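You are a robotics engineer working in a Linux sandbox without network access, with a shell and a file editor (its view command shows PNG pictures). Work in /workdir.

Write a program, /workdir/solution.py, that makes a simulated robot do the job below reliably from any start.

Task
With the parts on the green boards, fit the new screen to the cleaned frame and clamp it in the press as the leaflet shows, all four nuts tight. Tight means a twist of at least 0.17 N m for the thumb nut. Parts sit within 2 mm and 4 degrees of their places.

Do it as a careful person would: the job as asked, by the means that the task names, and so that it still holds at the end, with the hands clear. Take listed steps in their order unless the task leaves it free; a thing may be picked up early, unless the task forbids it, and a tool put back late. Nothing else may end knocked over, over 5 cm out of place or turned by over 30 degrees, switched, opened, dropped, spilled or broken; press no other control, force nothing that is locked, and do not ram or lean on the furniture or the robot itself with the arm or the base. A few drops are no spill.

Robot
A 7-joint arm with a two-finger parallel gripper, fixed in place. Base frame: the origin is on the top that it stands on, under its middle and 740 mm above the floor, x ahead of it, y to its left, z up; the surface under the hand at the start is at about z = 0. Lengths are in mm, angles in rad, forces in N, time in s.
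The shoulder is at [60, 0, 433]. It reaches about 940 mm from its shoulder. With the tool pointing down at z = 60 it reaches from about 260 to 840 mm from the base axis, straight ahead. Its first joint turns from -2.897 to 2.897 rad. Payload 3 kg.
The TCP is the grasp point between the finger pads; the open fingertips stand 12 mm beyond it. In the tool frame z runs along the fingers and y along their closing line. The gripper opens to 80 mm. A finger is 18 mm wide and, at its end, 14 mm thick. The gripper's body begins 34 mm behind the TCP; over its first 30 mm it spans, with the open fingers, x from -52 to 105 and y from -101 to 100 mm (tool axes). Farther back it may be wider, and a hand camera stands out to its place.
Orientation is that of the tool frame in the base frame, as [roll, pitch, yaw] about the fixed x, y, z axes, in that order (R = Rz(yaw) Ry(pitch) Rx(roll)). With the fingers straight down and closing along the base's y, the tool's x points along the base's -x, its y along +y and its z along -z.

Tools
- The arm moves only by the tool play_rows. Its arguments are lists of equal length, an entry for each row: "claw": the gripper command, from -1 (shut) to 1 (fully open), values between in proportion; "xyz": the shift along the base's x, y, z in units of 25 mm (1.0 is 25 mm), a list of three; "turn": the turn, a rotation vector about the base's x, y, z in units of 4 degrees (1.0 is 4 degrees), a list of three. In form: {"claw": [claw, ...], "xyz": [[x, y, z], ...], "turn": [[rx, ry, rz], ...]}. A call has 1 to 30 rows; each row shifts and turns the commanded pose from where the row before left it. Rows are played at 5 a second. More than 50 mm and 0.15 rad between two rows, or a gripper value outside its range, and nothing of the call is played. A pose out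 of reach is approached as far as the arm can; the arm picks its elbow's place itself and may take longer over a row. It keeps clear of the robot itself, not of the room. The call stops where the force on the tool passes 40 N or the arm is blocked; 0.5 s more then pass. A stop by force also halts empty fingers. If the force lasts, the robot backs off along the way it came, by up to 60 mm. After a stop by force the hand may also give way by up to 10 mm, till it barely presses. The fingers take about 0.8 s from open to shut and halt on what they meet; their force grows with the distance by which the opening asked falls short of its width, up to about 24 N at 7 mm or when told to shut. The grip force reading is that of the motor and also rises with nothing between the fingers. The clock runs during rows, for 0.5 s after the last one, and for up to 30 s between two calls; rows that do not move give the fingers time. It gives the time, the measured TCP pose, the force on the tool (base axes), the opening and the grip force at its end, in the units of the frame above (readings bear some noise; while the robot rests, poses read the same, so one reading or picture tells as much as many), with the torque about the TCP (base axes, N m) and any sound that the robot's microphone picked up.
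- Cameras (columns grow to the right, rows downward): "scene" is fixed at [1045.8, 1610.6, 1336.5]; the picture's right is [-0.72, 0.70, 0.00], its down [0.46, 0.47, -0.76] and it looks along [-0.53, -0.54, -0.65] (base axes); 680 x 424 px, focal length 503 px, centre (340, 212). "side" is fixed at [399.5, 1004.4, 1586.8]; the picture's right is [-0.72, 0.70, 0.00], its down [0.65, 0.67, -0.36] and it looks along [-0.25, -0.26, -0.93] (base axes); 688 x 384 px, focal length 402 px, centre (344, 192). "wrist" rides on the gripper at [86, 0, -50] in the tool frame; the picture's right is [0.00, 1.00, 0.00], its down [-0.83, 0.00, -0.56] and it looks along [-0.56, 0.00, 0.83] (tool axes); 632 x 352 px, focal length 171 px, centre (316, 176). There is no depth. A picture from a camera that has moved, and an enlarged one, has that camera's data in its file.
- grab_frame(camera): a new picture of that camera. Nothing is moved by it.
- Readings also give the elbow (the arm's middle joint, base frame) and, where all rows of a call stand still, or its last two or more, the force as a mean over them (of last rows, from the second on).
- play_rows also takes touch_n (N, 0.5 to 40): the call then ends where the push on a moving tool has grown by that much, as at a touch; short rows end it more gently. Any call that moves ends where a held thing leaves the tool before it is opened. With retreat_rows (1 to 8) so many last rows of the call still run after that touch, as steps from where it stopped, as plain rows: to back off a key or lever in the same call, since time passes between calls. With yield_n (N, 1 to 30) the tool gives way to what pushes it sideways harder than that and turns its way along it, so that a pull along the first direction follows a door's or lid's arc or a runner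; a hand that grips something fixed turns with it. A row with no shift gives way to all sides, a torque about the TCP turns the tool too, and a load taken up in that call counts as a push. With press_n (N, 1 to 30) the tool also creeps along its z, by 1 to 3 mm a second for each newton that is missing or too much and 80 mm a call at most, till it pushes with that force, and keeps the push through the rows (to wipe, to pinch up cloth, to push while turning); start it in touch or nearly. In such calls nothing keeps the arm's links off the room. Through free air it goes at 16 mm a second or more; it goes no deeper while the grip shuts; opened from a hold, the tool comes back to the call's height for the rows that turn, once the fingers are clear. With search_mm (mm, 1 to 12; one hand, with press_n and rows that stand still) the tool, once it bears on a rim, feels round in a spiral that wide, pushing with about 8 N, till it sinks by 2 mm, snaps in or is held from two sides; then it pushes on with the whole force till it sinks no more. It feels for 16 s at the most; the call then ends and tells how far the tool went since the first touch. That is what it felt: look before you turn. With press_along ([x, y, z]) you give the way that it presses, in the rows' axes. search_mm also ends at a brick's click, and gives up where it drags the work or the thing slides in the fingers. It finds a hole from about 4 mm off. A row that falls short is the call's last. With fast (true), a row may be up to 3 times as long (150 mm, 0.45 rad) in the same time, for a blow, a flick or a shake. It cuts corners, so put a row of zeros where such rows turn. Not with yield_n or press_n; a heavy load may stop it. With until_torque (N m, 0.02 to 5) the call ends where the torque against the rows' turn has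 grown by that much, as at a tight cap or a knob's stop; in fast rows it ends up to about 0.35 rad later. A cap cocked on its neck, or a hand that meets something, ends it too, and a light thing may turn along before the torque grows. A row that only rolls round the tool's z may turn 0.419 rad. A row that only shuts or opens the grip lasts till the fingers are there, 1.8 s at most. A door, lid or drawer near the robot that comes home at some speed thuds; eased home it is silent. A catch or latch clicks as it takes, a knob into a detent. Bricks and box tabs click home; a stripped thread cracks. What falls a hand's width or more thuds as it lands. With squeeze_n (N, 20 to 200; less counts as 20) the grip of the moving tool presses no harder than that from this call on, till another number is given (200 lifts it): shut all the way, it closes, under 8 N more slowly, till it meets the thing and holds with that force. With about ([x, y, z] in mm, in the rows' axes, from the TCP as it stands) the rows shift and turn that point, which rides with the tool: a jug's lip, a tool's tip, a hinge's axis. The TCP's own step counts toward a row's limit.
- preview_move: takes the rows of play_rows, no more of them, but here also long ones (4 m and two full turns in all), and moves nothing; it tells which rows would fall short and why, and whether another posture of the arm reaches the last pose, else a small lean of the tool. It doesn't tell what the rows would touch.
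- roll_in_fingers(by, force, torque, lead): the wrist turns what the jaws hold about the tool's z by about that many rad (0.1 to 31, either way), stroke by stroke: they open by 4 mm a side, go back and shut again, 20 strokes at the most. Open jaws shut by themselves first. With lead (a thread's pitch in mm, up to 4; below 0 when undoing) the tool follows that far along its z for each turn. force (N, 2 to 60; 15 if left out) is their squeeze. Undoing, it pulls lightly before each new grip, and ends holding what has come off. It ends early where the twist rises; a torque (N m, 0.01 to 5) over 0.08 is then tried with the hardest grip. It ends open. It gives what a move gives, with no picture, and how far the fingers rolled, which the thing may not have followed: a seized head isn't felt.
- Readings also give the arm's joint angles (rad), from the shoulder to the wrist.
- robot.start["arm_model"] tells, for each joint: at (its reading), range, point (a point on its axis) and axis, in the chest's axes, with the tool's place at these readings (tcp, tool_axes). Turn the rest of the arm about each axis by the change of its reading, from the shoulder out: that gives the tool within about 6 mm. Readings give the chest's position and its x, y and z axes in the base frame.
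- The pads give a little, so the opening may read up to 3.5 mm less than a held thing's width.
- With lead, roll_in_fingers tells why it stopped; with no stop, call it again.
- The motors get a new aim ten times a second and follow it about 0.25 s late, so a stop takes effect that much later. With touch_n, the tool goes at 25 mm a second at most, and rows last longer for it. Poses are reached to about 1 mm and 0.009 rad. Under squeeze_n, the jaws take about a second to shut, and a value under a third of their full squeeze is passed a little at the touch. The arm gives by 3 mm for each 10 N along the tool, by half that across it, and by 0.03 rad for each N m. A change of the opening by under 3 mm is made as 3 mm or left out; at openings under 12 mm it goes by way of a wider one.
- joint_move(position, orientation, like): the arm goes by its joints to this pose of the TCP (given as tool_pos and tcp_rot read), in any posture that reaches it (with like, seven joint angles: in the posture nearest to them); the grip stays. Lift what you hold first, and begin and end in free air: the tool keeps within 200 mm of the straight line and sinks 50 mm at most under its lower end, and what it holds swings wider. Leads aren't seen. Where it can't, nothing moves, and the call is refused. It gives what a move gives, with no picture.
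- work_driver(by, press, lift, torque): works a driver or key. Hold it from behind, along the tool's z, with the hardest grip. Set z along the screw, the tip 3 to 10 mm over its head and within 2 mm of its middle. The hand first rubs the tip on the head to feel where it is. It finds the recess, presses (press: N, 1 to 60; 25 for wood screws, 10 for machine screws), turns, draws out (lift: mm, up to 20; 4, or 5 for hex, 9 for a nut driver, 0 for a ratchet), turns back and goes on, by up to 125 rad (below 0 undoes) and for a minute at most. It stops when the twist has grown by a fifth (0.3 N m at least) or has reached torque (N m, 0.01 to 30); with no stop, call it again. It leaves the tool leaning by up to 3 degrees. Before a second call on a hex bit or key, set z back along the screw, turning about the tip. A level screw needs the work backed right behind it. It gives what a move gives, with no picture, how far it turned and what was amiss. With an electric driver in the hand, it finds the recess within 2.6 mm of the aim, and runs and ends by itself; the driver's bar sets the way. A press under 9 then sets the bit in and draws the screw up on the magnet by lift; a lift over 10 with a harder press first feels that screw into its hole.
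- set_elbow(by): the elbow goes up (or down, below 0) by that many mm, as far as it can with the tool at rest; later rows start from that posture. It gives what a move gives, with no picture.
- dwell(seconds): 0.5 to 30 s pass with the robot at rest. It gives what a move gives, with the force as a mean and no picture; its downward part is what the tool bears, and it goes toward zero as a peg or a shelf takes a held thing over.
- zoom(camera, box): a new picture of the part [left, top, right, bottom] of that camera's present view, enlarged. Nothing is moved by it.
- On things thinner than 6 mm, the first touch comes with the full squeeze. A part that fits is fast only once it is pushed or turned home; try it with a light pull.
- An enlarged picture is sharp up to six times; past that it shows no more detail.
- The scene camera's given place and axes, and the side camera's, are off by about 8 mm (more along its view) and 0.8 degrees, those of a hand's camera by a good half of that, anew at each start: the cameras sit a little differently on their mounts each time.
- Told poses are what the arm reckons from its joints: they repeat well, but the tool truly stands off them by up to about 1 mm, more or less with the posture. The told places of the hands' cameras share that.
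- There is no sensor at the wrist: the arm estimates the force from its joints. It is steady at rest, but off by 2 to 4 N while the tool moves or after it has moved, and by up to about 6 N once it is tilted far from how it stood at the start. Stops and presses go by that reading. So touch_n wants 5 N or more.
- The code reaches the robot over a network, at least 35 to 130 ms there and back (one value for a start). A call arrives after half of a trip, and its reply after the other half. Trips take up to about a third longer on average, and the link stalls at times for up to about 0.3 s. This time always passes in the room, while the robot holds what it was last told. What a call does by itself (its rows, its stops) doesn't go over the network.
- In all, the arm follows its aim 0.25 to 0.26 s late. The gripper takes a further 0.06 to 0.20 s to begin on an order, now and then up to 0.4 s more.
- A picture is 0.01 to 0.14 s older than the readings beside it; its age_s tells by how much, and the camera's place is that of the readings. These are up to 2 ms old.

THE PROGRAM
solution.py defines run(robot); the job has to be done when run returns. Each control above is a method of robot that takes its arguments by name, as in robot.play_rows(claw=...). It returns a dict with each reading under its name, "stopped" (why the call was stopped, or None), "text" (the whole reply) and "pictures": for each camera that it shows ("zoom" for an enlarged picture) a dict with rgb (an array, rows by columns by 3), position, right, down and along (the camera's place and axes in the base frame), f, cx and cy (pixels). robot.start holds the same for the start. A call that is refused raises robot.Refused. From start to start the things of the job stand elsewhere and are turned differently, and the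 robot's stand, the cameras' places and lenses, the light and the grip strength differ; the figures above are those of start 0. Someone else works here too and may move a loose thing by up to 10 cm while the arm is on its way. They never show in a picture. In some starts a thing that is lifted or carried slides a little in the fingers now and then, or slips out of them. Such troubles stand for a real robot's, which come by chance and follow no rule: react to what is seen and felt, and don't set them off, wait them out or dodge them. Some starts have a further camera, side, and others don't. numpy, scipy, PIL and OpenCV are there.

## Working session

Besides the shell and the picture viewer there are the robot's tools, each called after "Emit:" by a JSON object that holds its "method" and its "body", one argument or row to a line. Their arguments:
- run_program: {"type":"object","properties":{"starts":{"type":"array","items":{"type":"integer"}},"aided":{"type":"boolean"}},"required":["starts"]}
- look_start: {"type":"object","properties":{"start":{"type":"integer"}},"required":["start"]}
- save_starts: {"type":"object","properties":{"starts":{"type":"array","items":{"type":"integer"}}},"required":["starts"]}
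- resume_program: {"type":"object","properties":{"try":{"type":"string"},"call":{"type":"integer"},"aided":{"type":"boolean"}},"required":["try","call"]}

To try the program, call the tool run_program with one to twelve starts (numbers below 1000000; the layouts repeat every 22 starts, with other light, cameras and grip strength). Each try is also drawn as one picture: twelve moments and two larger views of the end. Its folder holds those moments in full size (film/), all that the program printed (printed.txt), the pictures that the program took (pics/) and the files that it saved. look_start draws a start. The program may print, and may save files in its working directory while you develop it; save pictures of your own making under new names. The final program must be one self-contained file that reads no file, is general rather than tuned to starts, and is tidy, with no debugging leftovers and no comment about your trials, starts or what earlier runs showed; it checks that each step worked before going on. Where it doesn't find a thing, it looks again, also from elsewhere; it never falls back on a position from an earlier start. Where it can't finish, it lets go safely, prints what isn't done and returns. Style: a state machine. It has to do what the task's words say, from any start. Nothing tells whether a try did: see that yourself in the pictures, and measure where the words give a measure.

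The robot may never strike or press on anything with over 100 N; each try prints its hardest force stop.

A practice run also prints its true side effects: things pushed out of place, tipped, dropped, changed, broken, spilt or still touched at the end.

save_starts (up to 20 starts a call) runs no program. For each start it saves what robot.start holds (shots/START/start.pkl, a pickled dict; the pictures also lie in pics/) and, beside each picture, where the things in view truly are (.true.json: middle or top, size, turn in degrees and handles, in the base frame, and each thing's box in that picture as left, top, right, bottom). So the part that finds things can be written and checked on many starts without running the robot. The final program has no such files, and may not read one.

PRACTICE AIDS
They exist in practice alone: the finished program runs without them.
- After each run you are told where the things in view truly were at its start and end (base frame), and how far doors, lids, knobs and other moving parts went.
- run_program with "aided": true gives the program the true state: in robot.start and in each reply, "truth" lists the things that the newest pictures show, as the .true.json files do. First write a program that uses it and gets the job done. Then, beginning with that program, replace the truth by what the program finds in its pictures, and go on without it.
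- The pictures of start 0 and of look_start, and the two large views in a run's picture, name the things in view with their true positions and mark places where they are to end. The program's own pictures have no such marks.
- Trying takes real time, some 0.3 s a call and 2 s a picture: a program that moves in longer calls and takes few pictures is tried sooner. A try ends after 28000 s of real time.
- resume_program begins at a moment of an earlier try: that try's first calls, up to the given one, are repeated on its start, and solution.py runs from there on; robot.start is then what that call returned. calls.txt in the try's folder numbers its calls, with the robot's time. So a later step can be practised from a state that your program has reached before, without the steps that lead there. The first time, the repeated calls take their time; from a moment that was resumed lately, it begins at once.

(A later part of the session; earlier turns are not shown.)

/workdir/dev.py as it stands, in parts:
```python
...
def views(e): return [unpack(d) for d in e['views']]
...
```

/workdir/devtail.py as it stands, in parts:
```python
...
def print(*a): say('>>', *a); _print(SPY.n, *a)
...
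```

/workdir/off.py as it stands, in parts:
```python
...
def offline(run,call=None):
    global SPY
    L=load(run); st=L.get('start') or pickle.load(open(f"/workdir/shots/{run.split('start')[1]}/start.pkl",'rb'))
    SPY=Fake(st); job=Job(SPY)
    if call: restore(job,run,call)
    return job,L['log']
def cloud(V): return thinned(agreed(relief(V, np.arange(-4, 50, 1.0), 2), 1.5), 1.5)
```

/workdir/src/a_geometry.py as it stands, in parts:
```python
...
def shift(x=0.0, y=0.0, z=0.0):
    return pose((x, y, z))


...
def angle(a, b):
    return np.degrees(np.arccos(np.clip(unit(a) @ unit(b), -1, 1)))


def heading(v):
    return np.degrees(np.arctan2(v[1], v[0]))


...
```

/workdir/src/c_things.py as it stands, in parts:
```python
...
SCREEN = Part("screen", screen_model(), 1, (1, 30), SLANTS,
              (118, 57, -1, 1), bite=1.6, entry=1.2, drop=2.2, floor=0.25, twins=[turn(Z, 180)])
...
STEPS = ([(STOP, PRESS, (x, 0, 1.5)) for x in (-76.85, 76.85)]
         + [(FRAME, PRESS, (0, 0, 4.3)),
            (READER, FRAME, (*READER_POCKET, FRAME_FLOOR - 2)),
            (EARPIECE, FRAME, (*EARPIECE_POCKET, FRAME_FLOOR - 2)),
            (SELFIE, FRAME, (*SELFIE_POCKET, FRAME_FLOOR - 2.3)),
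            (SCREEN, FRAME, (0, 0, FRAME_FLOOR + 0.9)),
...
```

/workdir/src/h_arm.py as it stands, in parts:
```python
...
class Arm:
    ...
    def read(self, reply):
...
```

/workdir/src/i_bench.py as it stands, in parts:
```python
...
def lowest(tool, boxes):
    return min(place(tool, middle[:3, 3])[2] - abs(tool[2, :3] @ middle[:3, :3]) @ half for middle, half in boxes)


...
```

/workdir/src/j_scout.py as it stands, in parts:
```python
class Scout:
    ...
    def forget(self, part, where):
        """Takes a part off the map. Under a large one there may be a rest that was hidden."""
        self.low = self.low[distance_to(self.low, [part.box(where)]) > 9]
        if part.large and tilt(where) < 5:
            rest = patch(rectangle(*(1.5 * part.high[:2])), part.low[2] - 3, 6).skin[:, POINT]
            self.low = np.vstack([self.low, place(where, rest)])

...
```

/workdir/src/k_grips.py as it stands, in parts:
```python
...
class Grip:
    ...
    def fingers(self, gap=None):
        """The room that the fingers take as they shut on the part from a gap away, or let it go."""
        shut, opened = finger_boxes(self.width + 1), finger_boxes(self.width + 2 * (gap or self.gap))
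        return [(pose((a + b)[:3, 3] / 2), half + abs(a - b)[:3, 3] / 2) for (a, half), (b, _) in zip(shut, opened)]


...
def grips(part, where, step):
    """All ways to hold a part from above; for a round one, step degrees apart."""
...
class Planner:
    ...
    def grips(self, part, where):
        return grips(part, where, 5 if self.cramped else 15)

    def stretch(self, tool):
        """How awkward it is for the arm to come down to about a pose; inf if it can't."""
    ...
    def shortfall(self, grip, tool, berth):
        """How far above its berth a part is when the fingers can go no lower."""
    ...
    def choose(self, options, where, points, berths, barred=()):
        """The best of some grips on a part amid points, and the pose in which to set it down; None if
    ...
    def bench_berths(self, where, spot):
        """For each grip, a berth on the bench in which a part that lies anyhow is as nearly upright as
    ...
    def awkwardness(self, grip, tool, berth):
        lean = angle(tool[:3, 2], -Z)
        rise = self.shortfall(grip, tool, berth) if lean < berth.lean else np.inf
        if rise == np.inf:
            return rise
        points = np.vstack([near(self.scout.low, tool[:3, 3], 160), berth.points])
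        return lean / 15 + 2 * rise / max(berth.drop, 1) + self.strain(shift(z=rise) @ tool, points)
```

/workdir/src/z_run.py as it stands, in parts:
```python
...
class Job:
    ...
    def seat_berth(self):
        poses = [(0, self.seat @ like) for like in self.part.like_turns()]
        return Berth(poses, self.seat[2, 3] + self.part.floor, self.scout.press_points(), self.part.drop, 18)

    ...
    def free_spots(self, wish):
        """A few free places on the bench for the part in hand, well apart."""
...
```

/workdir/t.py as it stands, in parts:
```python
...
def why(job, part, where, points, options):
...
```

```bash
cd /workdir && cat src/k_grips.py && cat t.py && ls
```

```text
# ----------------------------------------------------------------------------------------------
# Grips: how a part may be held so that it can be both taken up and set down.
# ----------------------------------------------------------------------------------------------

PLAY = 1.8


class Grip:
    """A way to hold a part: hold is the tool's pose in the part's frame, and gap is how far from
    the part the open fingers are. effort is how awkward it is to take the part up so, once that is known."""

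    def __init__(self, part, hold, width, gap, cost):
        self.part, self.hold, self.width, self.gap, self.cost = part, hold, width, gap, cost
        self.effort = None

    def load(self):
        """The part's box in the tool's frame."""
        return [self.part.box(inverse(self.hold))]

    def coaxial(self):
        return self.hold[2, 2] < -0.999 and np.hypot(*self.hold[:2, 3]) < 0.5

    def fingers(self, gap=None):
        """The room that the fingers take as they shut on the part from a gap away, or let it go."""
        shut, opened = finger_boxes(self.width + 1), finger_boxes(self.width + 2 * (gap or self.gap))
        return [(pose((a + b)[:3, 3] / 2), half + abs(a - b)[:3, 3] / 2) for (a, half), (b, _) in zip(shut, opened)]


def pad_places(part, breadth, pitch):
    """Places of the TCP beside a face of a part, for a hand pitched against it, with their costs.
    A round part touches along a line, which has to lie well inside the pads."""
    bottom, top = part.body[2:]
    half, margin = (0.5, 2) if part.round else (breadth / 2, 0)
    face = grid(np.linspace(-half, half, 41), np.linspace(bottom, top, 21))[..., [0, 2, 1]].reshape(-1, 3)
    face = place(turn(Y, -180 - pitch), face)
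    wanted = min(2 * half, 18) * min(part.bite - margin, top - bottom) / (2 * half * (top - bottom))
    offsets = (0, 10, -10, 20, -20, 32, -32) if half > 40 else (0, 2, -2, 4, -4, 6.5, -6.5)
    for offset in face[:, 0].mean() + np.array(offsets):
        beside = face[abs(face[:, 0] - offset) <= 9 - margin / 2]
        for bite in part.bite * np.array([0.6, 0.8, 1, 1.25, 1.6]):
            depth = beside[:, 2].min(initial=1e3) + bite - TIP
            covered = beside[(beside[:, 2] < depth + TIP - margin) & (beside[:, 2] > depth - 6.5)]
            share = len(covered) / len(face) / wanted
            if share > (0.5 if part.round else 0.25):
                aside = abs(covered[:, 0].mean() - face[:, 0].mean()) / (15 if half > 40 else 3)
                cost = 2.5 * abs(np.log(share)) + 0.5 * abs(np.log(bite / part.bite)) + aside
                yield (offset, 0, depth), cost + abs(covered[:, 0].mean() - offset) / 6


def grips(part, where, step):
    """All ways to hold a part from above; for a round one, step degrees apart."""
    found = []
    yaws = (0, 180) if part.large else (0, 90, 180, 270)
    if part.round:
        yaws = heading(where[2, :2]) + np.arange(0, 360, step)
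    places = {}
    for yaw in yaws:
        faced = where @ turn(Z, yaw)
        roll, plumb = abs(90 - angle(faced[:3, 1], Z)), np.degrees(np.arctan2(faced[2, 0], faced[2, 2]))
        breadth, width = part.body[:2] if round(yaw) % 180 == 0 else part.body[1::-1]
        pitches = (0, 8, -8, 16, -16, 26, -26, 35, -35, 44, -44, 52, -52)[:13 if part.round else 7 if part.large else 9]
        for pitch in pitches if abs(plumb) < 12 else np.arange(-180, 180, 7.5):
            lean = wrap(pitch - plumb)
            if roll < 28 and -42 < lean < 56:
                if (breadth, pitch) not in places:
                    places[breadth, pitch] = list(pad_places(part, breadth, pitch))
                for position, cost in places[breadth, pitch]:
                    hold = tool_down(yaw, pitch) @ shift(*position)
                    cost += (abs(lean) + 2 * roll) / 25
                    if part is not PLATE or lowest(hold, finger_boxes(width)) > PLATE.floor + 0.5:
                        found += [Grip(part, hold, width, 4, cost), Grip(part, hold, width, 2, cost + 1)]
    return found


def rough_grips(part, where):
    """Ways to seize a small level part askew, so that it turns as the fingers shut."""
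    found = []
    if part.folds and not part.large and tilt(where) < 12:
        yaws = [yaw for yaw in range(0, 360, 15) if yaw % 90 and (part is not STOP or abs(wrap(yaw, 90)) < 20
                                                                  or abs(wrap(yaw, 180)) > 55)]
        for pitch in (0, 16, -16, 26, -26):
            for yaw, (position, cost) in itertools.product(yaws, pad_places(part, min(part.body[:2]), pitch)):
                width = np.ptp(place(turn(Z, -yaw), part.points)[:, 1])
                cost += 4 + abs(wrap(yaw, 90)) / 20 + abs(pitch) / 25
                found.append(Grip(part, tool_down(yaw, pitch) @ shift(*position), width, 2, cost))
    return found


def side_grips(part, where):
    """Ways to hold a small part that lies on its side by its top and its bottom, to carry it as it lies."""
    found = []
    if not part.large and not part.tiny and abs(tilt(where) - 90) < 25:
        bottom, top = part.body[2] if part is STOP else part.low[2], part.body[3]
        tips = shift(*place(where, (0, 0, (bottom + top) / 2)) - 0.1 * part.body[0] * Z)
        for yaw, pitch, aside in itertools.product((90, -90), (0, 16, -16, 30, -30), (0, 3, -3, 6, -6)):
            tool = tips @ tool_down(heading(where[:3, 2]) + yaw, pitch) @ shift(aside, 0, -TIP)
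            cost = 4 + abs(pitch) / 25 + abs(aside) / 3
            found += [Grip(part, inverse(where) @ tool, top - bottom, gap, cost - gap / 2) for gap in (4, 2)]
    return found


def crowding(tool, boxes, points, margin):
    """How much points get in the way of boxes of the tool's frame."""
    local = place(inverse(tool), points[points[:, 2] > lowest(tool, boxes) - margin])
    return np.clip(1 - distance_to(local, boxes) / margin, 0, 2).sum()


class Berth:
    """Where a part is to be set down: the poses that will do with their costs, the level on which
    the fingers would land, the points that they must keep clear of, how far the part may drop, and
    how far the hand may lean."""

    def __init__(self, poses, floor, points, drop, lean):
        self.poses, self.floor, self.drop, self.lean = poses, floor, drop, lean
        self.points = near(points, poses[0][1][:3, 3], 75)


def attitudes(grip, where):
    """How a held part may be let go on the bench: the tilt at which it comes to rest, how far it
    has to topple for that, and its turn."""
    part, axis = grip.part, grip.hold[:3, 1]
    if abs(axis[2]) > 0.7:
        return [(90, 0, pose(axes=where[:3, :3]))]
    side = np.sign(np.cross(Z, where[:3, 2]) @ where[:3, :3] @ axis + 1e-9)
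    rests = part.rests[1:] if part is STOP and tilt(where) > 20 else part.rests
    steepest = {0: 45 if part.tiny else 18, 50: 0, 90: 9 if part.tiny else 18}
    return [(rest, beyond, turn(axis, side * (rest + beyond))) for rest in rests for beyond in range(0, steepest[rest] + 1, 9)
            if rest + beyond <= tilt(where) + 4 * (not beyond)] or [(0, 0, np.eye(4))]


class Planner:
    """Chooses grips. Where it is cramped, it tries more of them and makes do with narrow margins."""

    def __init__(self, scout):
        self.scout, self.chain = scout, scout.arm.chain
        self.stretches, self.cramped = {}, False

    def grips(self, part, where):
        return grips(part, where, 5 if self.cramped else 15)

    def stretch(self, tool):
        """How awkward it is for the arm to come down to about a pose; inf if it can't."""
        key = tuple(np.round(np.r_[tool[:3, 3] / 15, 30 * tool[:3, 0], 30 * tool[:3, 2]]))
        if key not in self.stretches:
            low = self.chain.solve(tool)
            high = None if low is None else self.chain.solve(shift(z=50) @ tool)
            wrist = np.inf if high is None else max(abs(low[4]), abs(high[4]))
            self.stretches[key] = 2 * max(wrist - 1, 0) + self.chain.twist_cost(tool) / 2
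        return self.stretches[key]

    def strain(self, tool, points):
        """How awkward a pose is for the hand's body and for the arm; inf if it can't be taken."""
        if lowest(tool, HAND_BOXES) < 7 or self.stretch(tool) == np.inf:
            return np.inf
        tall = near(self.scout.tall, tool[:3, 3], 330)
        least = 2 if self.cramped else 6
        room = clearance(shift(z=30) @ tool, HAND_BOXES, tall, 16)
        narrowest = min(room - 2, clearance(tool, HAND_BOXES, tall, 6)) if room > least else 0
        crowded = crowding(tool, HAND_BOXES, points, 6) if narrowest >= least else np.inf
        if crowded > (150 if self.cramped else 12):
            return np.inf
        return crowded / 4 + (16 - room) / 6 + 3 * (6 - narrowest) + self.stretch(tool)

    def shortfall(self, grip, tool, berth):
        """How far above its berth a part is when the fingers can go no lower."""
        fingers = grip.fingers(PLAY)
        least = max(berth.floor + 0.3 - lowest(tool, fingers), 0)
        for rise in np.arange(least, berth.drop + 0.01, 0.5):
            if clearance(shift(z=rise) @ tool, fingers, berth.points, 0.3) >= 0.3:
                return rise
        return np.inf

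    def choose(self, options, where, points, berths, barred=()):
        """The best of some grips on a part amid points, and the pose in which to set it down; None if
        there is none. berths gives the berth for a grip. Tool poses like the barred ones are avoided."""
        if not options:
            return None
        part = options[0].part
        bottom = place(where, part.points)[:, 2].min()
        floor = max(bottom, 0) + 0.6 if bottom < 8 else bottom - 2
        points = near(points, where[:3, 3], 160)
        points = points[(distance_to(points, [part.box(where)]) > 2.5) & (points[:, 2] > min(bottom, 5) + 2)]
        solid_points = near(self.scout.press_points(), where[:3, 3], 160)
        close, solid_close = (near(cloud, where[:3, 3], 75) for cloud in (points, solid_points))

        def effort(tool, fingers):
            if lowest(tool, fingers) < floor or clearance(tool, fingers, solid_close, 0.3) < 0.3:
                return np.inf
            strain = self.strain(tool, np.vstack([points, solid_points]))
            eye = place(tool @ shift(z=-25), self.scout.camera.mount[:3, 3])
            if strain == np.inf or not self.scout.in_sight(where[:3, 3], eye, 5):
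                return np.inf
            return strain + min(crowding(tool, fingers, close, 1.5) / 4, 8)

        best, choice, known = np.inf, None, {}
        for grip in sorted(options, key=lambda grip: grip.cost):
            if grip.cost >= best:
                break
            tool = where @ grip.hold
            if grip.effort is None:
                grip.effort = effort(tool, grip.fingers())
            cost = grip.cost + grip.effort
            for other in barred if cost < best else ():
                cost += 3 * (abs(tool[:3, 1] @ other[:3, 1]) > 0.9) + 3 * (abs(difference(tool, other)[3:]).max() < 0.1)
            berth = berths(grip) if cost < best else None
            for extra, goal in berth.poses if berth else ():
                key = np.round(goal @ grip.hold, 2).tobytes() + bytes([int(grip.width)])
                if key not in known and cost + extra < best:
                    known[key] = self.awkwardness(grip, goal @ grip.hold, berth)
                if cost + extra + known.get(key, np.inf) < best:
                    best, choice = cost + extra + known[key], (grip, goal)
        if choice: say('plan', part.name, 'cost %.1f' % best, 'w', choice[0].width, 'gap', choice[0].gap, choice[0].hold[:3, 3], 'lean %.0f %.0f' % tuple(angle((w @ choice[0].hold)[:3, 2], -Z) for w in (where, choice[1])))  #D
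        return choice

    def resting(self, grip, where, points):
        """The pose in which the shut fingers rest on a part and on nothing else, upright if there is room."""
        sides = (np.arange(-size, size + 1) / 2 for size in grip.part.body[:2])
        face = place(where, grid(*sides, grip.part.high[2]).reshape(-1, 3))
        leaning = where @ grip.hold
        plumb = shift(*place(leaning, (0, 0, TIP))) @ tool_down(heading(leaning[:3, 1]) - 90)
        solid_points, points = (near(cloud, where[:3, 3], 160) for cloud in (self.scout.press_points(), points))
        points = points[distance_to(points, [grip.part.box(where)]) > 2.5]
        options = []
        for tool, x, y in itertools.product((plumb, leaning), (0, 6, -6), (0, 10, -10)):
            cost = 3 * (tool is leaning) + np.hypot(x, y) / 6
            local = place(inverse(tool @ shift(x, y)), face)
            under = local[(abs(local[:, :2]) < (9, 14)).all(1), 2]
            tool = tool @ shift(x, y, under.min(initial=50) - TIP)
            cost += 100 * (len(under) < 16) + 50 * (clearance(tool, finger_boxes(0), solid_points, 1) < 1)
            cost += crowding(tool, finger_boxes(0), points, 1) / 4 + self.strain(tool, np.vstack([points, solid_points]))
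            options.append((cost, tool))
        return min(options, key=lambda option: option[0])[1]

    def rightings(self, spot):
        """For each way that a part on its side may point at a spot, how awkward it is to lean the hand over it."""
        points = near(np.vstack([self.scout.low, self.scout.press_points()]), spot[:3, 3], 160)
        return {yaw: min(2 * self.strain(spot @ shift(z=16) @ tool_down(yaw, 45), points), 10) for yaw in range(0, 360, 45)}

    def bench_berths(self, where, spot):
        """For each grip, a berth on the bench in which a part that lies anyhow is as nearly upright as
        may be. One that stays on its side has to lie so that the hand can lean over to right it. To get a
        tiny one off its face, the hand leans so far that it has to let go a little above the bench."""
        rightings = self.rightings(spot)

        def berth(grip):
            part, poses = grip.part, []
            for rest, beyond, attitude in attitudes(grip, where):
                attitude = turn(Z, -heading(attitude[:3, 2]) if rest else 0) @ attitude
                landed = shift(z=-place(attitude, part.points)[:, 2].min()) @ attitude
                cost = (rest + beyond / 2 + landed[2, 3]) / 4
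                poses += [(cost + fall / 3 + (rightings[yaw] if rest else 0), spot @ shift(z=fall) @ turn(Z, yaw) @ landed)
                          for yaw in range(0, 360, 180 if part.large else 45)
                          for fall in (range(0, 21, 4) if part.tiny and tilt(where) > 135 else [0])]
            poses.sort(key=lambda option: option[0])
            return Berth(poses, spot[2, 3] + 0.3, np.zeros((0, 3)), 4 if part.tiny else 1.5, 60)

        return berth

    def twister(self, where):
        """An upright grip on a nut that is on its stud, with the wrist wound back for a stroke."""
        yaw = heading(where[:3, 3] - self.chain.shoulder) + 105 - heading(where[:3, 0])
        return Grip(NUT, tool_down(yaw) @ shift(z=NUT.bite - NUT.body[3] - TIP), NUT.body[1], 4, 0)

    def awkwardness(self, grip, tool, berth):
        lean = angle(tool[:3, 2], -Z)
        rise = self.shortfall(grip, tool, berth) if lean < berth.lean else np.inf
        if rise == np.inf:
            return rise
        points = np.vstack([near(self.scout.low, tool[:3, 3], 160), berth.points])
        return lean / 15 + 2 * rise / max(berth.drop, 1) + self.strain(shift(z=rise) @ tool, points)
exec(open('off.py').read())
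import collections
def why(job, part, where, points, options):
    P=job.planner; sc=job.scout
    bottom = place(where, part.points)[:, 2].min()
    floor = max(bottom, 0) + 0.6 if bottom < 8 else bottom - 2
    points = near(points, where[:3, 3], 160)
    points = points[(distance_to(points, [part.box(where)]) > 2.5) & (points[:, 2] > min(bottom, 5) + 2)]
    solid = near(sc.press_points(), where[:3, 3], 160)
    C=collections.Counter(); ok=[]
    for g in options:
        tool,f=where@g.hold,g.fingers()
        if lowest(tool,f)<floor: C['floor']+=1; continue
        if clearance(tool,f,solid,.3)<.3: C['solid']+=1; continue
        if lowest(tool,HAND_BOXES)<7: C['handlow']+=1; continue
        if P.stretch(tool)==np.inf: C['reach']+=1; continue
        tall=near(sc.tall,tool[:3,3],330)
        cl=[clearance(shift(z=r)@tool,HAND_BOXES,tall,20) for r in (0,30)]
        if cl[0]<6 or cl[1]<8: C['tall']+=1; ok.append(('tall',g,cl)); continue
        s=P.strain(tool,np.vstack([points,solid]))
        if s==np.inf: C['crowd']+=1; continue
        eye = place(tool @ shift(z=-25), sc.camera.mount[:3, 3])
        if not sc.in_sight(where[:3,3],eye,5): C['sight']+=1; ok.append(('sight',g,s)); continue
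        C['ok']+=1; ok.append(('ok',g,s))
    print(C); return ok
if __name__=='__main__':
  for run,call,part,li in (('048_start20',61,PLATE,1),('048_start56',99,STOP,8)):
    job,L=offline(run,call); e=L[li]; V=views(e); where=e['where']; pts=np.vstack([cloud(V),job.scout.low])
    print(run,e['tag'],where[:3,3],place(inverse(job.scout.press),where[:3,3]), where[:3,2]*100)
    t=time.time(); ok=why(job,part,where,pts,grips(part,where)+rough_grips(part,where)); print(time.time()-t)
    for k in ('ok','sight','tall'):
        for _,g,s in sorted([o for o in ok if o[0]==k],key=lambda o:(o[1].cost if k!='tall' else -min(o[2])))[:6]:
            T=where@g.hold; print(k,'%.1f'%g.cost,np.round(s,1),'lean %.0f'%angle(T[:3,2],-Z),job.arm.chain.polar(T)[:4], T[:3,2]*100)
S
__pycache__
base.py
build.sh
cal.py
cal2.pkl
cal3.pkl
calls.py
cap.py
chain.py
crop.py
dev.py
dev_cal.py
devtail.py
dry.py
e_.py
ed.py
ev.py
exp.py
frw.pkl
grid.py
l.txt
meas.py
mkset.py
mksurv.py
mont.py
o1.txt
o2.txt
off.py
old
ortho.py
pics
pre.py
q.py
q2.py
q3.py
q4.py
q5.py
q6.py
r1.py
r2.py
runs
sets
shots
show.py
sla.pkl
slb.pkl
solution.py
src
st017.pkl
st020.pkl
st021.pkl
start0
stops.pkl
surv
sv.py
t.py
t2.py
t3.py
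t4.py
truth_all.pkl
truthtab.py
v
```

```bash
cd /workdir && cat src/z_run.py
```

```text
# ----------------------------------------------------------------------------------------------
# The job, as a state machine. Each state is a method that gives the next one, or None at the end.
# ----------------------------------------------------------------------------------------------

class Job:
    TRIES = 16

    def __init__(self, robot):
        self.arm = Arm(robot)
        self.camera = Camera(self.arm)
        self.scout = Scout(self.arm, self.camera)
        self.finder, self.planner = Finder(self.scout), Planner(self.scout)
        self.hands = Hands(self.scout, self.planner)
        self.in_the_way = None
        self.part = self.seat = self.where = self.points = self.grip = self.goal = None
        self.direct = self.refused = False
        self.barred, self.tries, self.tightened = [], 0, 0

    def run(self, state):
        """Goes from state to state. A fit that fails for want of anything to see is a trouble like any other."""
        while state is not None:
            try:
                state = state()
            except (Trouble, self.arm.robot.Refused, ValueError, IndexError) as trouble:
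                print(f"Trouble: {trouble}")
                if isinstance(trouble, (ValueError, IndexError)): say(traceback.format_exc())  #D
                say('  in state', state.__name__)  #D
                state = None if state in (self.finish, self.give_up) else self.after(trouble)

    def after(self, trouble):
        """The state that deals with a trouble."""
        self.tries += 4 if isinstance(trouble, Blocked) else 3 if isinstance(trouble, OutOfReach) else 1
        if self.tries > self.TRIES:
            return self.give_up
        if isinstance(trouble, Dropped):
            return self.after_drop
        return self.put_aside if self.arm.holding else self.back_off

    def map_bench(self):
        scout = self.scout
        for opening in (80, 30):
            self.arm.set_opening(opening)
            self.camera.look_at_fingers()
        self.arm.set_opening(80)
        scout.find_press()
        scout.survey_bench()
        scout.measure_press()
        say('press', scout.press[:3, 3], heading(scout.press[:3, 0]))  #D
        self.in_the_way = [PLATE] + self.finder.on_press()
        return self.next_step

    def next_step(self):
        """Clears the press, fits the parts in the leaflet's order, and goes round the nuts once more."""
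        fitted = self.scout.fitted
        self.barred = []
        snapshot(self)  #D
        if self.in_the_way:
            self.part, self.seat = self.in_the_way[0], None
        elif len(fitted) < len(STEPS):
            self.part, anchor, position = STEPS[len(fitted)]
            self.seat = (self.scout.press if anchor is PRESS else self.scout.frame) @ shift(*position)
        elif self.tightened < len(STUDS):
            self.part, self.seat = fitted[self.tightened - len(STUDS)]
        else:
            return self.finish
        say('STEP', len(fitted), self.part.name, 'park' if self.seat is None else '')  #D
        return self.locate

    def locate(self):
        if len(self.scout.fitted) == len(STEPS):
            self.where, self.points = self.seat, self.scout.low
            return self.tighten
        self.where, points = self.finder.find(self.part)
        self.scout.forget(self.part, self.where)
        self.points = np.vstack([points, self.scout.low, self.finder.left_points()])
        self.finder.left.append((self.part, self.where))
        if self.part is NUT and self.seat is not None and self.on_stud():
            return self.tighten
        self.planner.cramped = False
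        return self.plan

    def plan(self):
        """A part goes straight to its seat if it can, else first to a place on the bench."""
        leaning = tilt(self.where) > (60 if self.part is STOP else 20)
        return self.plan_aside if self.seat is None or leaning else self.plan_direct

    def on_stud(self):
        offset = (self.where - self.seat)[:3, 3]
        return np.hypot(*offset[:2]) < 2 and -2 < offset[2] < NUT.entry - 1 and tilt(self.where) < 8

    def seat_berth(self):
        poses = [(0, self.seat @ like) for like in self.part.like_turns()]
        return Berth(poses, self.seat[2, 3] + self.part.floor, self.scout.press_points(), self.part.drop, 18)

    def choose(self, options, berths):
        """Picks a grip and a goal that the arm can go to. Tells whether there is one."""
        barred = list(self.barred)
        for _ in range(3):
            choice = self.planner.choose(options, self.where, self.points, berths, barred)
            if choice is None:
                return False
            self.grip, self.goal = choice
            tools = [self.where @ self.grip.hold, shift(z=5) @ self.goal @ self.grip.hold]
            if self.scout.can_visit(tools, HAND_BOXES + self.grip.fingers() + self.grip.load()):
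                return True
            say('  cannot visit')  #D
            barred.append(tools[0])
        return False

    def plan_direct(self):
        berth, options = self.seat_berth(), self.planner.grips(self.part, self.where)
        if self.part is NUT:
            options = [grip for grip in options if grip.coaxial()]
        self.direct = self.choose(options, lambda grip: berth)
        return self.pick if self.direct else self.plan_aside

    def free_spots(self, wish):
        """A few free places on the bench for the part in hand, well apart."""
        spots = []
        for spot in self.scout.free_spots(self.part, wish, self.finder.left_points()):
            if len(spots) < 15 and all(np.linalg.norm(difference(spot, other) * (1, 1, 1, 0, 0, 80)) > 70 for other in spots):
                spots.append(spot)
        if tilt(self.where) > 40:
            spots.sort(key=lambda spot: sorted(self.planner.rightings(spot).values())[1] > 3)
        return spots[:5]

    def plan_aside(self):
        self.direct = False
        options = sum((kind(self.part, self.where) for kind in (self.planner.grips, rough_grips, side_grips)), [])
        for spot in self.free_spots(self.where[:3, 3]):
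            if self.choose(options, self.planner.bench_berths(self.where, spot)):
                say('  spot', place(inverse(self.scout.press), spot[:3, 3]), 'tilt %.0f' % tilt(self.goal))  #D
                return self.pick
        for _, self.goal in [] if self.seat is None else self.seat_berth().poses:
            if self.part.thin and in_place(self.part, self.where, self.goal):
                return self.press_home
        if self.planner.cramped:
            raise OutOfReach(f"there is no way to take hold of the {self.part.name}")
        self.planner.cramped = True
        return self.plan

    def pick(self):
        part, grip, tool = self.part, self.grip, self.where @ self.grip.hold
        self.barred.append(tool)
        self.scout.travel(tool @ shift(z=-25), opening=grip.width + 2 * grip.gap)
        gauged = part.thin and tilt(self.where) < 12
        self.hands.look_again(part, self.where, 3.5 if gauged else 2.5)
        if gauged:
            self.where = self.hands.gauge(grip, self.where, self.points)
        self.hands.reach_for(grip, self.where)
        self.hands.shut_on(grip, self.where)
        self.barred.pop()
        self.finder.left.pop()
        self.arm.rise(25, 10)
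        return self.insert if self.direct else self.set_aside

    def set_aside(self):
        self.hands.set_down(self.grip, self.goal)
        self.hands.let_go()
        self.finder.left.append((self.part, shift(z=-place(self.goal, self.part.points)[:, 2].min()) @ self.goal))
        if self.seat is None:
            self.in_the_way.pop(0)
            if self.part.large:
                self.scout.survey_around(self.where[:3, 3])
            return self.next_step
        self.tries += 1
        return self.give_up if self.tries > self.TRIES else self.look_over_press if self.refused else self.locate

    def look_over_press(self):
        """Looks for what may have kept a part out of its place."""
        self.refused = False
        self.scout.survey_around(self.scout.press[:3, 3])
        self.in_the_way = self.finder.on_press()
        return self.next_step if self.in_the_way else self.locate

    def put_aside(self):
        """Finds a place on the bench for a part that couldn't be fitted."""
        self.arm.rise(20, 10)
        self.direct = False
        for spot in self.free_spots(self.arm.tool[:3, 3]):
            berth = self.planner.bench_berths(self.where, spot)(self.grip)
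            cost, self.goal = min(((cost + self.planner.awkwardness(self.grip, goal @ self.grip.hold, berth), goal)
                                   for cost, goal in berth.poses), key=lambda option: option[0])
            if cost < np.inf:
                return self.set_aside
        return self.give_up

    def insert(self):
        try:
            self.hands.insert(self.grip, self.goal, self.seat_berth())
        except Obstructed:
            self.refused = True
            raise
        self.finder.left.append((self.part, self.goal))
        if self.part is NUT:
            return self.run_down
        self.hands.let_go()
        return self.press_home if self.part.thin else self.check

    def press_home(self):
        if not self.hands.press_home(self.part, self.goal):
            raise Trouble(f"the {self.part.name} doesn't lie flush")
        return self.check

    def seize_nut(self):
        """Puts the open fingers round a nut that is on its stud."""
        self.goal, self.grip = self.seat, self.planner.twister(self.where)
        self.scout.travel(self.where @ self.grip.hold @ shift(z=-25), opening=self.grip.width + 2 * self.grip.gap)
        self.hands.reach_for(self.grip, self.where)

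    def run_down(self):
        if not self.arm.holding:
            self.seize_nut()
        self.hands.run_down()
        self.where = self.seat
        return self.tighten

    def tighten(self):
        self.seize_nut()
        say('  nut', [t['yaw'] for t in SPY.peek() if t['name'] == 'thumb nut' and np.hypot(*(t['centre'] - self.seat[:3, 3])[:2]) < 5])  #D
        tight = self.hands.wrench()
        say('  nut', [t['yaw'] for t in SPY.peek() if t['name'] == 'thumb nut' and np.hypot(*(t['centre'] - self.seat[:3, 3])[:2]) < 5])  #D
        if not tight:
            self.tries += 2
            return self.give_up if self.tries > self.TRIES else self.run_down
        if len(self.scout.fitted) < len(STEPS):
            return self.check
        self.tightened, self.tries = self.tightened + 1, 0
        return self.next_step

    def check(self):
        """Looks whether the part is in its seat. The frame has some play in the press, so the pad's seat
        is put midway between the middles of the press and the screen."""
        scout, where = self.scout, self.finder.measure(self.part, self.goal)
        if where is None:
            raise Trouble(f"the {self.part.name} isn't seated")
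        offset = (where - self.goal)[:3, 3] * (1, 1, 0)
        if self.part is FRAME:
            scout.frame = upright(where)
            self.goal = scout.frame = self.hands.gauge_frame()
        elif self.part is SCREEN:
            scout.frame = shift(*(offset + (scout.press - scout.frame)[:3, 3] * (1, 1, 0)) / 2) @ scout.frame
        elif self.part is PAD and np.linalg.norm(offset) > 0.9 + 0.3 * self.tries:
            self.where = shift(*offset) @ self.goal
            return self.nudge
        self.finder.left.pop()
        scout.fitted.append((self.part, self.goal))
        self.tries = 0
        return self.next_step

    def nudge(self):
        """Takes the pad again just as it was let go, and moves it by as much as it lies off its seat."""
        grip, hands = self.grip, self.hands
        self.tries += 1
        grip.hold = inverse(self.where) @ self.goal @ grip.hold
        self.scout.travel(self.where @ grip.hold @ shift(z=-25), opening=grip.width + 2 * grip.gap)
        hands.reach_for(grip, self.where)
        hands.shut_on(grip, self.where)
        self.arm.rise(3)
        hands.aim(grip, self.goal, 2)
        self.arm.feel(shift(z=-1) @ self.goal @ grip.hold, 0.7, 6.0)
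        hands.let_go()
        return self.check

    def after_drop(self):
        """Looks for a part that has slipped out, first in its seat or where it had lain if it was over one of those."""
        below = self.arm.tool @ inverse(self.grip.hold)
        over_seat = self.direct and np.hypot(*(below - self.goal)[:2, 3]) < 8
        if over_seat:
            self.finder.left.append((self.part, self.goal))
        elif np.hypot(*(below - self.where)[:2, 3]) < 8:
            self.finder.left.append((self.part, self.where))
        else:
            self.finder.lose(self.part, below[:3, 3])
        self.arm.play([np.zeros(6)] * 4)
        self.arm.rise(20, 10)
        self.arm.set_opening(40)
        if over_seat and self.part is not NUT and self.finder.measure(self.part, self.goal) is not None:
            return self.press_home if self.part.thin else self.check
        return self.locate

    def back_off(self):
        """Frees the fingers and goes up, to try again."""
        arm = self.arm
        if arm.claw == -1 and arm.opening > 2:
            arm.set_opening(arm.opening + 8)
        if arm.tool[2, 3] < 90:
            arm.move(arm.tool @ shift(z=-20), stride=10)
        return self.map_bench if self.in_the_way is None else self.locate

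    def finish(self):
        print("The screen is fitted and clamped.")
        self.arm.rise(60)

    def give_up(self):
        """Tells what is left to do, lowers what the hand holds until it lands, and draws back."""
        arm = self.arm
        undone = [f"the {part.name}" for part, _, _ in STEPS[len(self.scout.fitted):]]
        print("Not done:", ", ".join(undone + ["the last tightening of the nuts"]))
        if arm.holding:
            arm.feel(shift(z=-lowest(arm.tool, self.grip.load())) @ arm.tool, 3, 6)
            arm.set_opening(arm.opening + 8)
        arm.rise(max(130 - arm.tool[2, 3], 0))


def run(robot):
    job = Job(robot)
    job.run(job.map_bench)
```

```bash
cd /workdir && cat off.py && cat q3.py && grep -n "def solve" -A45 src/*.py | head -120 && grep -n "def can_visit" -A25 src/*.py && grep -n "def free_spots" -A40 src/j_scout.py && grep -n "SCREEN" src/c_things.py
```

```text
import glob,pickle,time,os,sys,re
for _f in sorted(glob.glob('/workdir/src/[a-z]_*.py')): exec(compile(open(_f).read(),_f,'exec'))
exec(compile(open('/workdir/devtail.py').read(),'devtail.py','exec'))
_d=open('/workdir/dev.py').read(); exec(_d[_d.index('def toolpose'):_d.index('def unpack')])
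from mont import mont
print=_print; say=_print
def snapshot(j): pass
def keep(*a,**k): pass
def views(e): return [unpack(d) for d in e['views']]
def u8(v): return np.clip(v.image.balanced(),0,255).astype("u1")
def put(e): pass
class Fake:
    class Refused(Exception): pass
    def __init__(s,start): s.start=start; s.n=0
    def preview_move(s,**k): return {'text':''}
def offline(run,call=None):
    global SPY
    L=load(run); st=L.get('start') or pickle.load(open(f"/workdir/shots/{run.split('start')[1]}/start.pkl",'rb'))
    SPY=Fake(st); job=Job(SPY)
    if call: restore(job,run,call)
    return job,L['log']
def cloud(V): return thinned(agreed(relief(V, np.arange(-4, 50, 1.0), 2), 1.5), 1.5)
exec(open('t.py').read().split("if __name__")[0])
run='055_start122'
L=load(run,('look screen',))['log']; li=[i for i,e in enumerate(L) if e['tag']=='look screen'][0]
job,L=offline(run,445); e=L[li]; where=e['where']; part=SCREEN; job.scout.forget(part,where); pts=np.vstack([cloud(views(e)),job.scout.low])
job.planner.cramped=True
print(where[:3,3],tilt(where))
ok=why(job,part,where,pts,grips(part,where,5))
points = near(pts, where[:3, 3], 160); points = points[(distance_to(points, [part.box(where)]) > 2.5) & (points[:, 2] > 7)]
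seen=set()
for g in grips(part,where,5):
    T=where@g.hold; k=tuple(np.round(job.arm.chain.polar(T)[[1,3,4,5]]*(.1,.1,20,20)))
    if k in seen: continue
    seen.add(k); lo=job.arm.chain.solve(T); hi=job.arm.chain.solve(shift(z=50)@T)
    if lo is not None:
        loc=place(inverse(T),points); dd=distance_to(loc,HAND_BOXES)
        print(job.arm.chain.polar(T)[:4],'lean %.0f'%angle(T[:3,2],-Z),lo,hi is not None,'crowd %.0f'%crowding(T,HAND_BOXES,points,6), 'low %.0f'%lowest(T,HAND_BOXES), job.planner.strain(T,points))
src/g_hand.py:74:    def solve(self, goal):
src/g_hand.py-75-        """Joint angles with the elbow up that hold the tool at a pose; None if it is out of reach."""
src/g_hand.py-76-        values = self.polar(goal)
src/g_hand.py-77-        joints = np.array([np.radians(values[0]), 0.5, 0, 2.0, 0, 0.7, -np.radians(values[3])])
src/g_hand.py-78-        across = place(turn(Z, values[0]), Y)
src/g_hand.py-79-        in_plane = self.unpolar(np.r_[values[:4], across * (across @ values[4:])])
src/g_hand.py-80-        weights = np.array([1, 1, 1, 300, 300, 300])
src/g_hand.py-81-        low, high = self.low + (0.1, 0.1, 0.1, 0.55, 0.1, 0.02, 0.15), self.high - (0.1, 0.1, 0.1, 0.02, 0.1, 0.1, 0.15)
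src/g_hand.py-82-        for target, rounds in ((in_plane, 8), (goal, 30)):
src/g_hand.py-83-            for _ in range(rounds):
src/g_hand.py-84-                tool, change = self.forward(joints)
src/g_hand.py-85-                error, change = difference(target, tool) * weights, change * weights[:, None]
src/g_hand.py-86-                if np.linalg.norm(error) < 0.5:
src/g_hand.py-87-                    break
src/g_hand.py-88-                held = ((joints <= low) | (joints >= high)) * 1e4
src/g_hand.py-89-                step = np.linalg.solve(change.T @ change + np.diag(50 + held), change.T @ error)
src/g_hand.py-90-                joints = np.clip(joints + step * min(1, 0.4 / abs(step).max()), low, high)
src/g_hand.py-91-        return joints if np.linalg.norm(error) < 0.5 else None
src/j_scout.py:44:    def can_visit(self, goals, boxes):
src/j_scout.py-45-        """Whether there is a clear way through the goals that the arm can follow. The robot is asked
src/j_scout.py-46-        only as far as the first cramped goal, after which the arm may have to unwind."""
src/j_scout.py-47-        self.unwind()
src/j_scout.py-48-        ways = [self.way(before, goal, boxes) for before, goal in zip([self.arm.tool] + goals, goals)]
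src/j_scout.py-49-        count = next((i + 1 for i, goal in enumerate(goals) if self.arm.chain.cramp(goal)), len(goals))
src/j_scout.py-50-        return None not in ways and self.arm.can_follow(sum(ways[:count], []))
src/j_scout.py-51-
src/j_scout.py-52-    def unwind(self, load=()):
src/j_scout.py-53-        """Brings a contorted arm into an easy posture, high over the bench."""
src/j_scout.py-54-        arm = self.arm
src/j_scout.py-55-        if not arm.contorted():
src/j_scout.py-56-            return
src/j_scout.py-57-        bearing, radius, height, twist = arm.chain.polar(arm.tool)[:4]
src/j_scout.py-58-        arm.play(arm.steps_through([shift(z=max(130 - height, 0)) @ arm.tool], 25))
src/j_scout.py-59-        for outward, upward in ((420, 260), (440, 340), (450, 430)):
src/j_scout.py-60-            goal = arm.chain.unpolar(np.r_[bearing, outward, upward, np.clip(twist, -45, 135), 0, 0, 0])
src/j_scout.py-61-            if radius < 500 and clearance(goal, self.hand(load), self.tall, 50) >= 50 and arm.take_posture(goal):
src/j_scout.py-62-                say('  unwound', arm.joints)  #D
src/j_scout.py-63-                return
src/j_scout.py-64-
src/j_scout.py-65-    def hand(self, load=()):
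src/j_scout.py-66-        return HAND_BOXES + finger_boxes(self.arm.opening) + list(load)
src/j_scout.py-67-
src/j_scout.py-68-    def travel(self, goal, load=(), opening=None):
src/j_scout.py-69-        """Goes up, across and down to a pose. The fingers may be set to an opening on top."""
252:    def free_spots(self, part, wish, taken):
253-        """Level poses on the bench with room for a part, the handiest and the nearest to a wish first.
254-        taken: points that are known to belong to things."""
255-        extents = [np.percentile(place(inverse(self.press), points), (2, 98), axis=0)
256-                   for points in (self.surveys[0].bare_top(), self.low[abs(self.low[:, 2]) < 4])]
257-        low, high = np.min(extents, (0, 1))[:2], np.max(extents, (0, 1))[:2]
258-        middles = grid(*(np.arange(a, b, 12) for a, b in zip(low, high)), -self.press[2, 3]).reshape(-1, 3)
259-        away = np.hypot(*(place(self.press, middles) - self.arm.chain.shoulder)[:, :2].T)
260-        middles, away = middles[(away > 330) & (away < 740)], away[(away > 330) & (away < 740)]
261-        solid_points = np.vstack([self.low[self.low[:, 2] > 2.5], self.press_points(), self.tall, taken])
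262-        things, marks, tall = (cKDTree(place(inverse(self.press), points)[:, :2])
263-                               for points in (solid_points, self.low, self.tall))
264-        cost = np.linalg.norm(place(self.press, middles) - wish, axis=1) + 2 * np.maximum(abs(away - 540) - 80, 0)
265-        cost += 8 * np.maximum(160 - tall.query(middles[:, :2])[0], 0) + 4 * np.maximum(30 - marks.query(middles[:, :2])[0], 0)
266-        if part.large:
267-            footprint, margin = grid(*np.linspace(part.low, part.high, 13).T[:2]).reshape(-1, 3), 9
268-        else:
269-            footprint, margin = np.zeros((1, 3)), part.radius + 12
270-        spots = []
271-        for turned in leans([Z], range(0, 180, 30) if part.large else [0]):
272-            covered = (middles[:, None] + place(turned, footprint))[..., :2]
273-            room = things.query(covered, distance_upper_bound=margin + 30)[0].min(1) - margin
274-            inside = np.minimum(covered - low, high - covered).min((1, 2)) - (0 if part.large else 50)
275-            total = cost + 5 * np.maximum(30 - room, 0) + 2 * np.maximum(30 - inside, 0)
276-            spots += [(total[i], self.press @ shift(*middles[i]) @ turned) for i in np.flatnonzero((room > 0) & (inside > 0))]
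277-        return [spot for _, spot in sorted(spots, key=lambda spot: spot[0])]
162:SCREEN = Part("screen", screen_model(), 1, (1, 30), SLANTS,
179:            (SCREEN, FRAME, (0, 0, FRAME_FLOOR + 0.9)),
```

```bash
cd /workdir && cat > q7.py <<'EOF'
exec(open('t.py').read().split("if __name__")[0])
job,L=offline('055_start122',445)
e=L[33]; print(e['tag'])
V=views(e); where=e['where']; job.part=SCREEN; job.where=where
job.seat=job.scout.frame@shift(*STEPS[len(job.scout.fitted)][2])
print(STEPS[len(job.scout.fitted)][0].name, where[:3,3], heading(where[:3,0]), job.seat[:3,3], heading(job.seat[:3,0]))
job.scout.forget(SCREEN,where)
job.points=pts=np.vstack([cloud(V),job.scout.low])
P=job.planner; P.cramped=True
ok=why(job,SCREEN,where,pts,P.grips(SCREEN,where))
berth=job.seat_berth()
for k,g,s in sorted(ok,key=lambda o:o[1].cost)[:30]:
    T=where@g.hold
    out=[]
    for c,goal in berth.poses:
        tool=goal@g.hold
        out.append((round(angle(tool[:3,2],-Z)), round(P.shortfall(g,tool,berth),1), round(P.stretch(tool),1), round(P.awkwardness(g,tool,berth),1)))
    print(k,'%.1f'%g.cost,np.round(s,1),g.hold[:3,3].round(1),g.gap,'lean %.0f'%angle(T[:3,2],-Z),out, 'low', round(lowest(g.hold,g.fingers()),1))
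print(SCREEN.low,SCREEN.high,SCREEN.body,SCREEN.floor,SCREEN.drop,SCREEN.bite)
for spot in job.free_spots(where[:3,3]):
    print(spot[:3,3], P.choose([g for _,g,_ in ok], where, pts, P.bench_berths(where,spot)) is not None)
EOF
time python q7.py
```

```text
look screen
screen [729.1 481.4  15.1] 35.8007379879685 [565.2 290.9  19.7] 44.93209229467368
Counter({'reach': 476, 'floor': 40, 'ok': 40})
ok 5.3 0.0 [-24.3   0.0  12.3] 4 lean 16 [(16, inf, 0.0, inf)] low -1.7
ok 5.3 1.5 [-24.3   0.0  12.3] 4 lean 16 [(16, inf, np.float64(2.1), inf)] low -1.7
ok 5.5 1.5 [-6.2  0.0 12.8] 4 lean 26 [(26, inf, np.float64(2.1), inf)] low -2.0
ok 5.5 0.0 [-6.2  0.0 12.8] 4 lean 26 [(26, inf, 0.0, inf)] low -2.0
ok 5.7 1.5 [ 4.8 -0.0 13.0] 4 lean 26 [(26, inf, np.float64(2.1), inf)] low -1.7
ok 5.7 0.0 [ 4.8  0.0 13.0] 4 lean 26 [(26, inf, 0.0, inf)] low -1.7
ok 6.0 0.0 [-36.8   0.0  12.1] 4 lean 16 [(16, inf, 0.0, inf)] low -1.9
ok 6.0 1.5 [-36.8   0.0  12.1] 4 lean 16 [(16, inf, np.float64(2.1), inf)] low -1.9
ok 6.0 1.5 [-6.5  0.0 13.3] 4 lean 26 [(26, np.float64(2.0), np.float64(2.1), inf)] low -1.4
ok 6.0 0.0 [-6.5  0.0 13.3] 4 lean 26 [(26, np.float64(2.0), 0.0, inf)] low -1.4
ok 6.2 1.5 [-24.5   0.0  12.8] 4 lean 16 [(16, inf, np.float64(2.1), inf)] low -1.2
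ok 6.2 0.0 [-24.5   0.0  12.8] 4 lean 16 [(16, inf, 0.0, inf)] low -1.2
ok 6.3 0.0 [-24.3   0.0  12.3] 2 lean 16 [(16, inf, 0.0, inf)] low -1.7
ok 6.3 1.5 [-24.3   0.0  12.3] 2 lean 16 [(16, inf, np.float64(2.1), inf)] low -1.7
ok 6.3 1.5 [-17.5   0.0  13.0] 4 lean 26 [(26, inf, np.float64(2.1), inf)] low -1.7
ok 6.3 0.0 [-17.5   0.0  13.0] 4 lean 26 [(26, inf, 0.0, inf)] low -1.7
ok 6.5 1.5 [-6.2  0.0 12.8] 2 lean 26 [(26, inf, np.float64(2.1), inf)] low -2.0
ok 6.5 0.0 [-6.2  0.0 12.8] 2 lean 26 [(26, inf, 0.0, inf)] low -2.0
ok 6.7 1.5 [ 4.8 -0.0 13.0] 2 lean 26 [(26, inf, np.float64(2.1), inf)] low -1.7
ok 6.7 0.0 [ 4.8  0.0 13.0] 2 lean 26 [(26, inf, 0.0, inf)] low -1.7
ok 6.8 0.0 [-36.9   0.0  12.7] 4 lean 16 [(16, inf, 0.0, inf)] low -1.4
ok 6.8 1.5 [-36.9   0.0  12.7] 4 lean 16 [(16, inf, np.float64(2.1), inf)] low -1.4
ok 6.8 1.5 [-17.7   0.0  13.5] 4 lean 26 [(26, np.float64(1.7), np.float64(2.1), inf)] low -1.2
ok 6.8 0.0 [-17.7   0.0  13.5] 4 lean 26 [(26, np.float64(1.7), 0.0, inf)] low -1.2
ok 7.0 0.0 [-36.8   0.0  12.1] 2 lean 16 [(16, inf, 0.0, inf)] low -1.9
ok 7.0 1.5 [-36.8   0.0  12.1] 2 lean 16 [(16, inf, np.float64(2.1), inf)] low -1.9
ok 7.0 1.5 [-6.5  0.0 13.3] 2 lean 26 [(26, np.float64(2.0), np.float64(2.1), inf)] low -1.4
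ok 7.0 0.0 [-6.5  0.0 13.3] 2 lean 26 [(26, np.float64(2.0), 0.0, inf)] low -1.4
ok 7.2 1.5 [-24.5   0.0  12.8] 2 lean 16 [(16, inf, np.float64(2.1), inf)] low -1.2
ok 7.2 0.0 [-24.5   0.0  12.8] 2 lean 16 [(16, inf, 0.0, inf)] low -1.2
[-66.5 -28.5   0.0] [66.5 28.5  1.0] (118, 57, -1, 1) 0.25 2.2 1.6
[601.9 440.7   0.0] False
[330.6 372.1   0.0] False
[245.6 422.8   0.0] False
[381.5 355.3   0.0] False
[296.5 423.0   0.0] False
real	0m26.617s
user	0m26.356s
sys	0m0.415s
```

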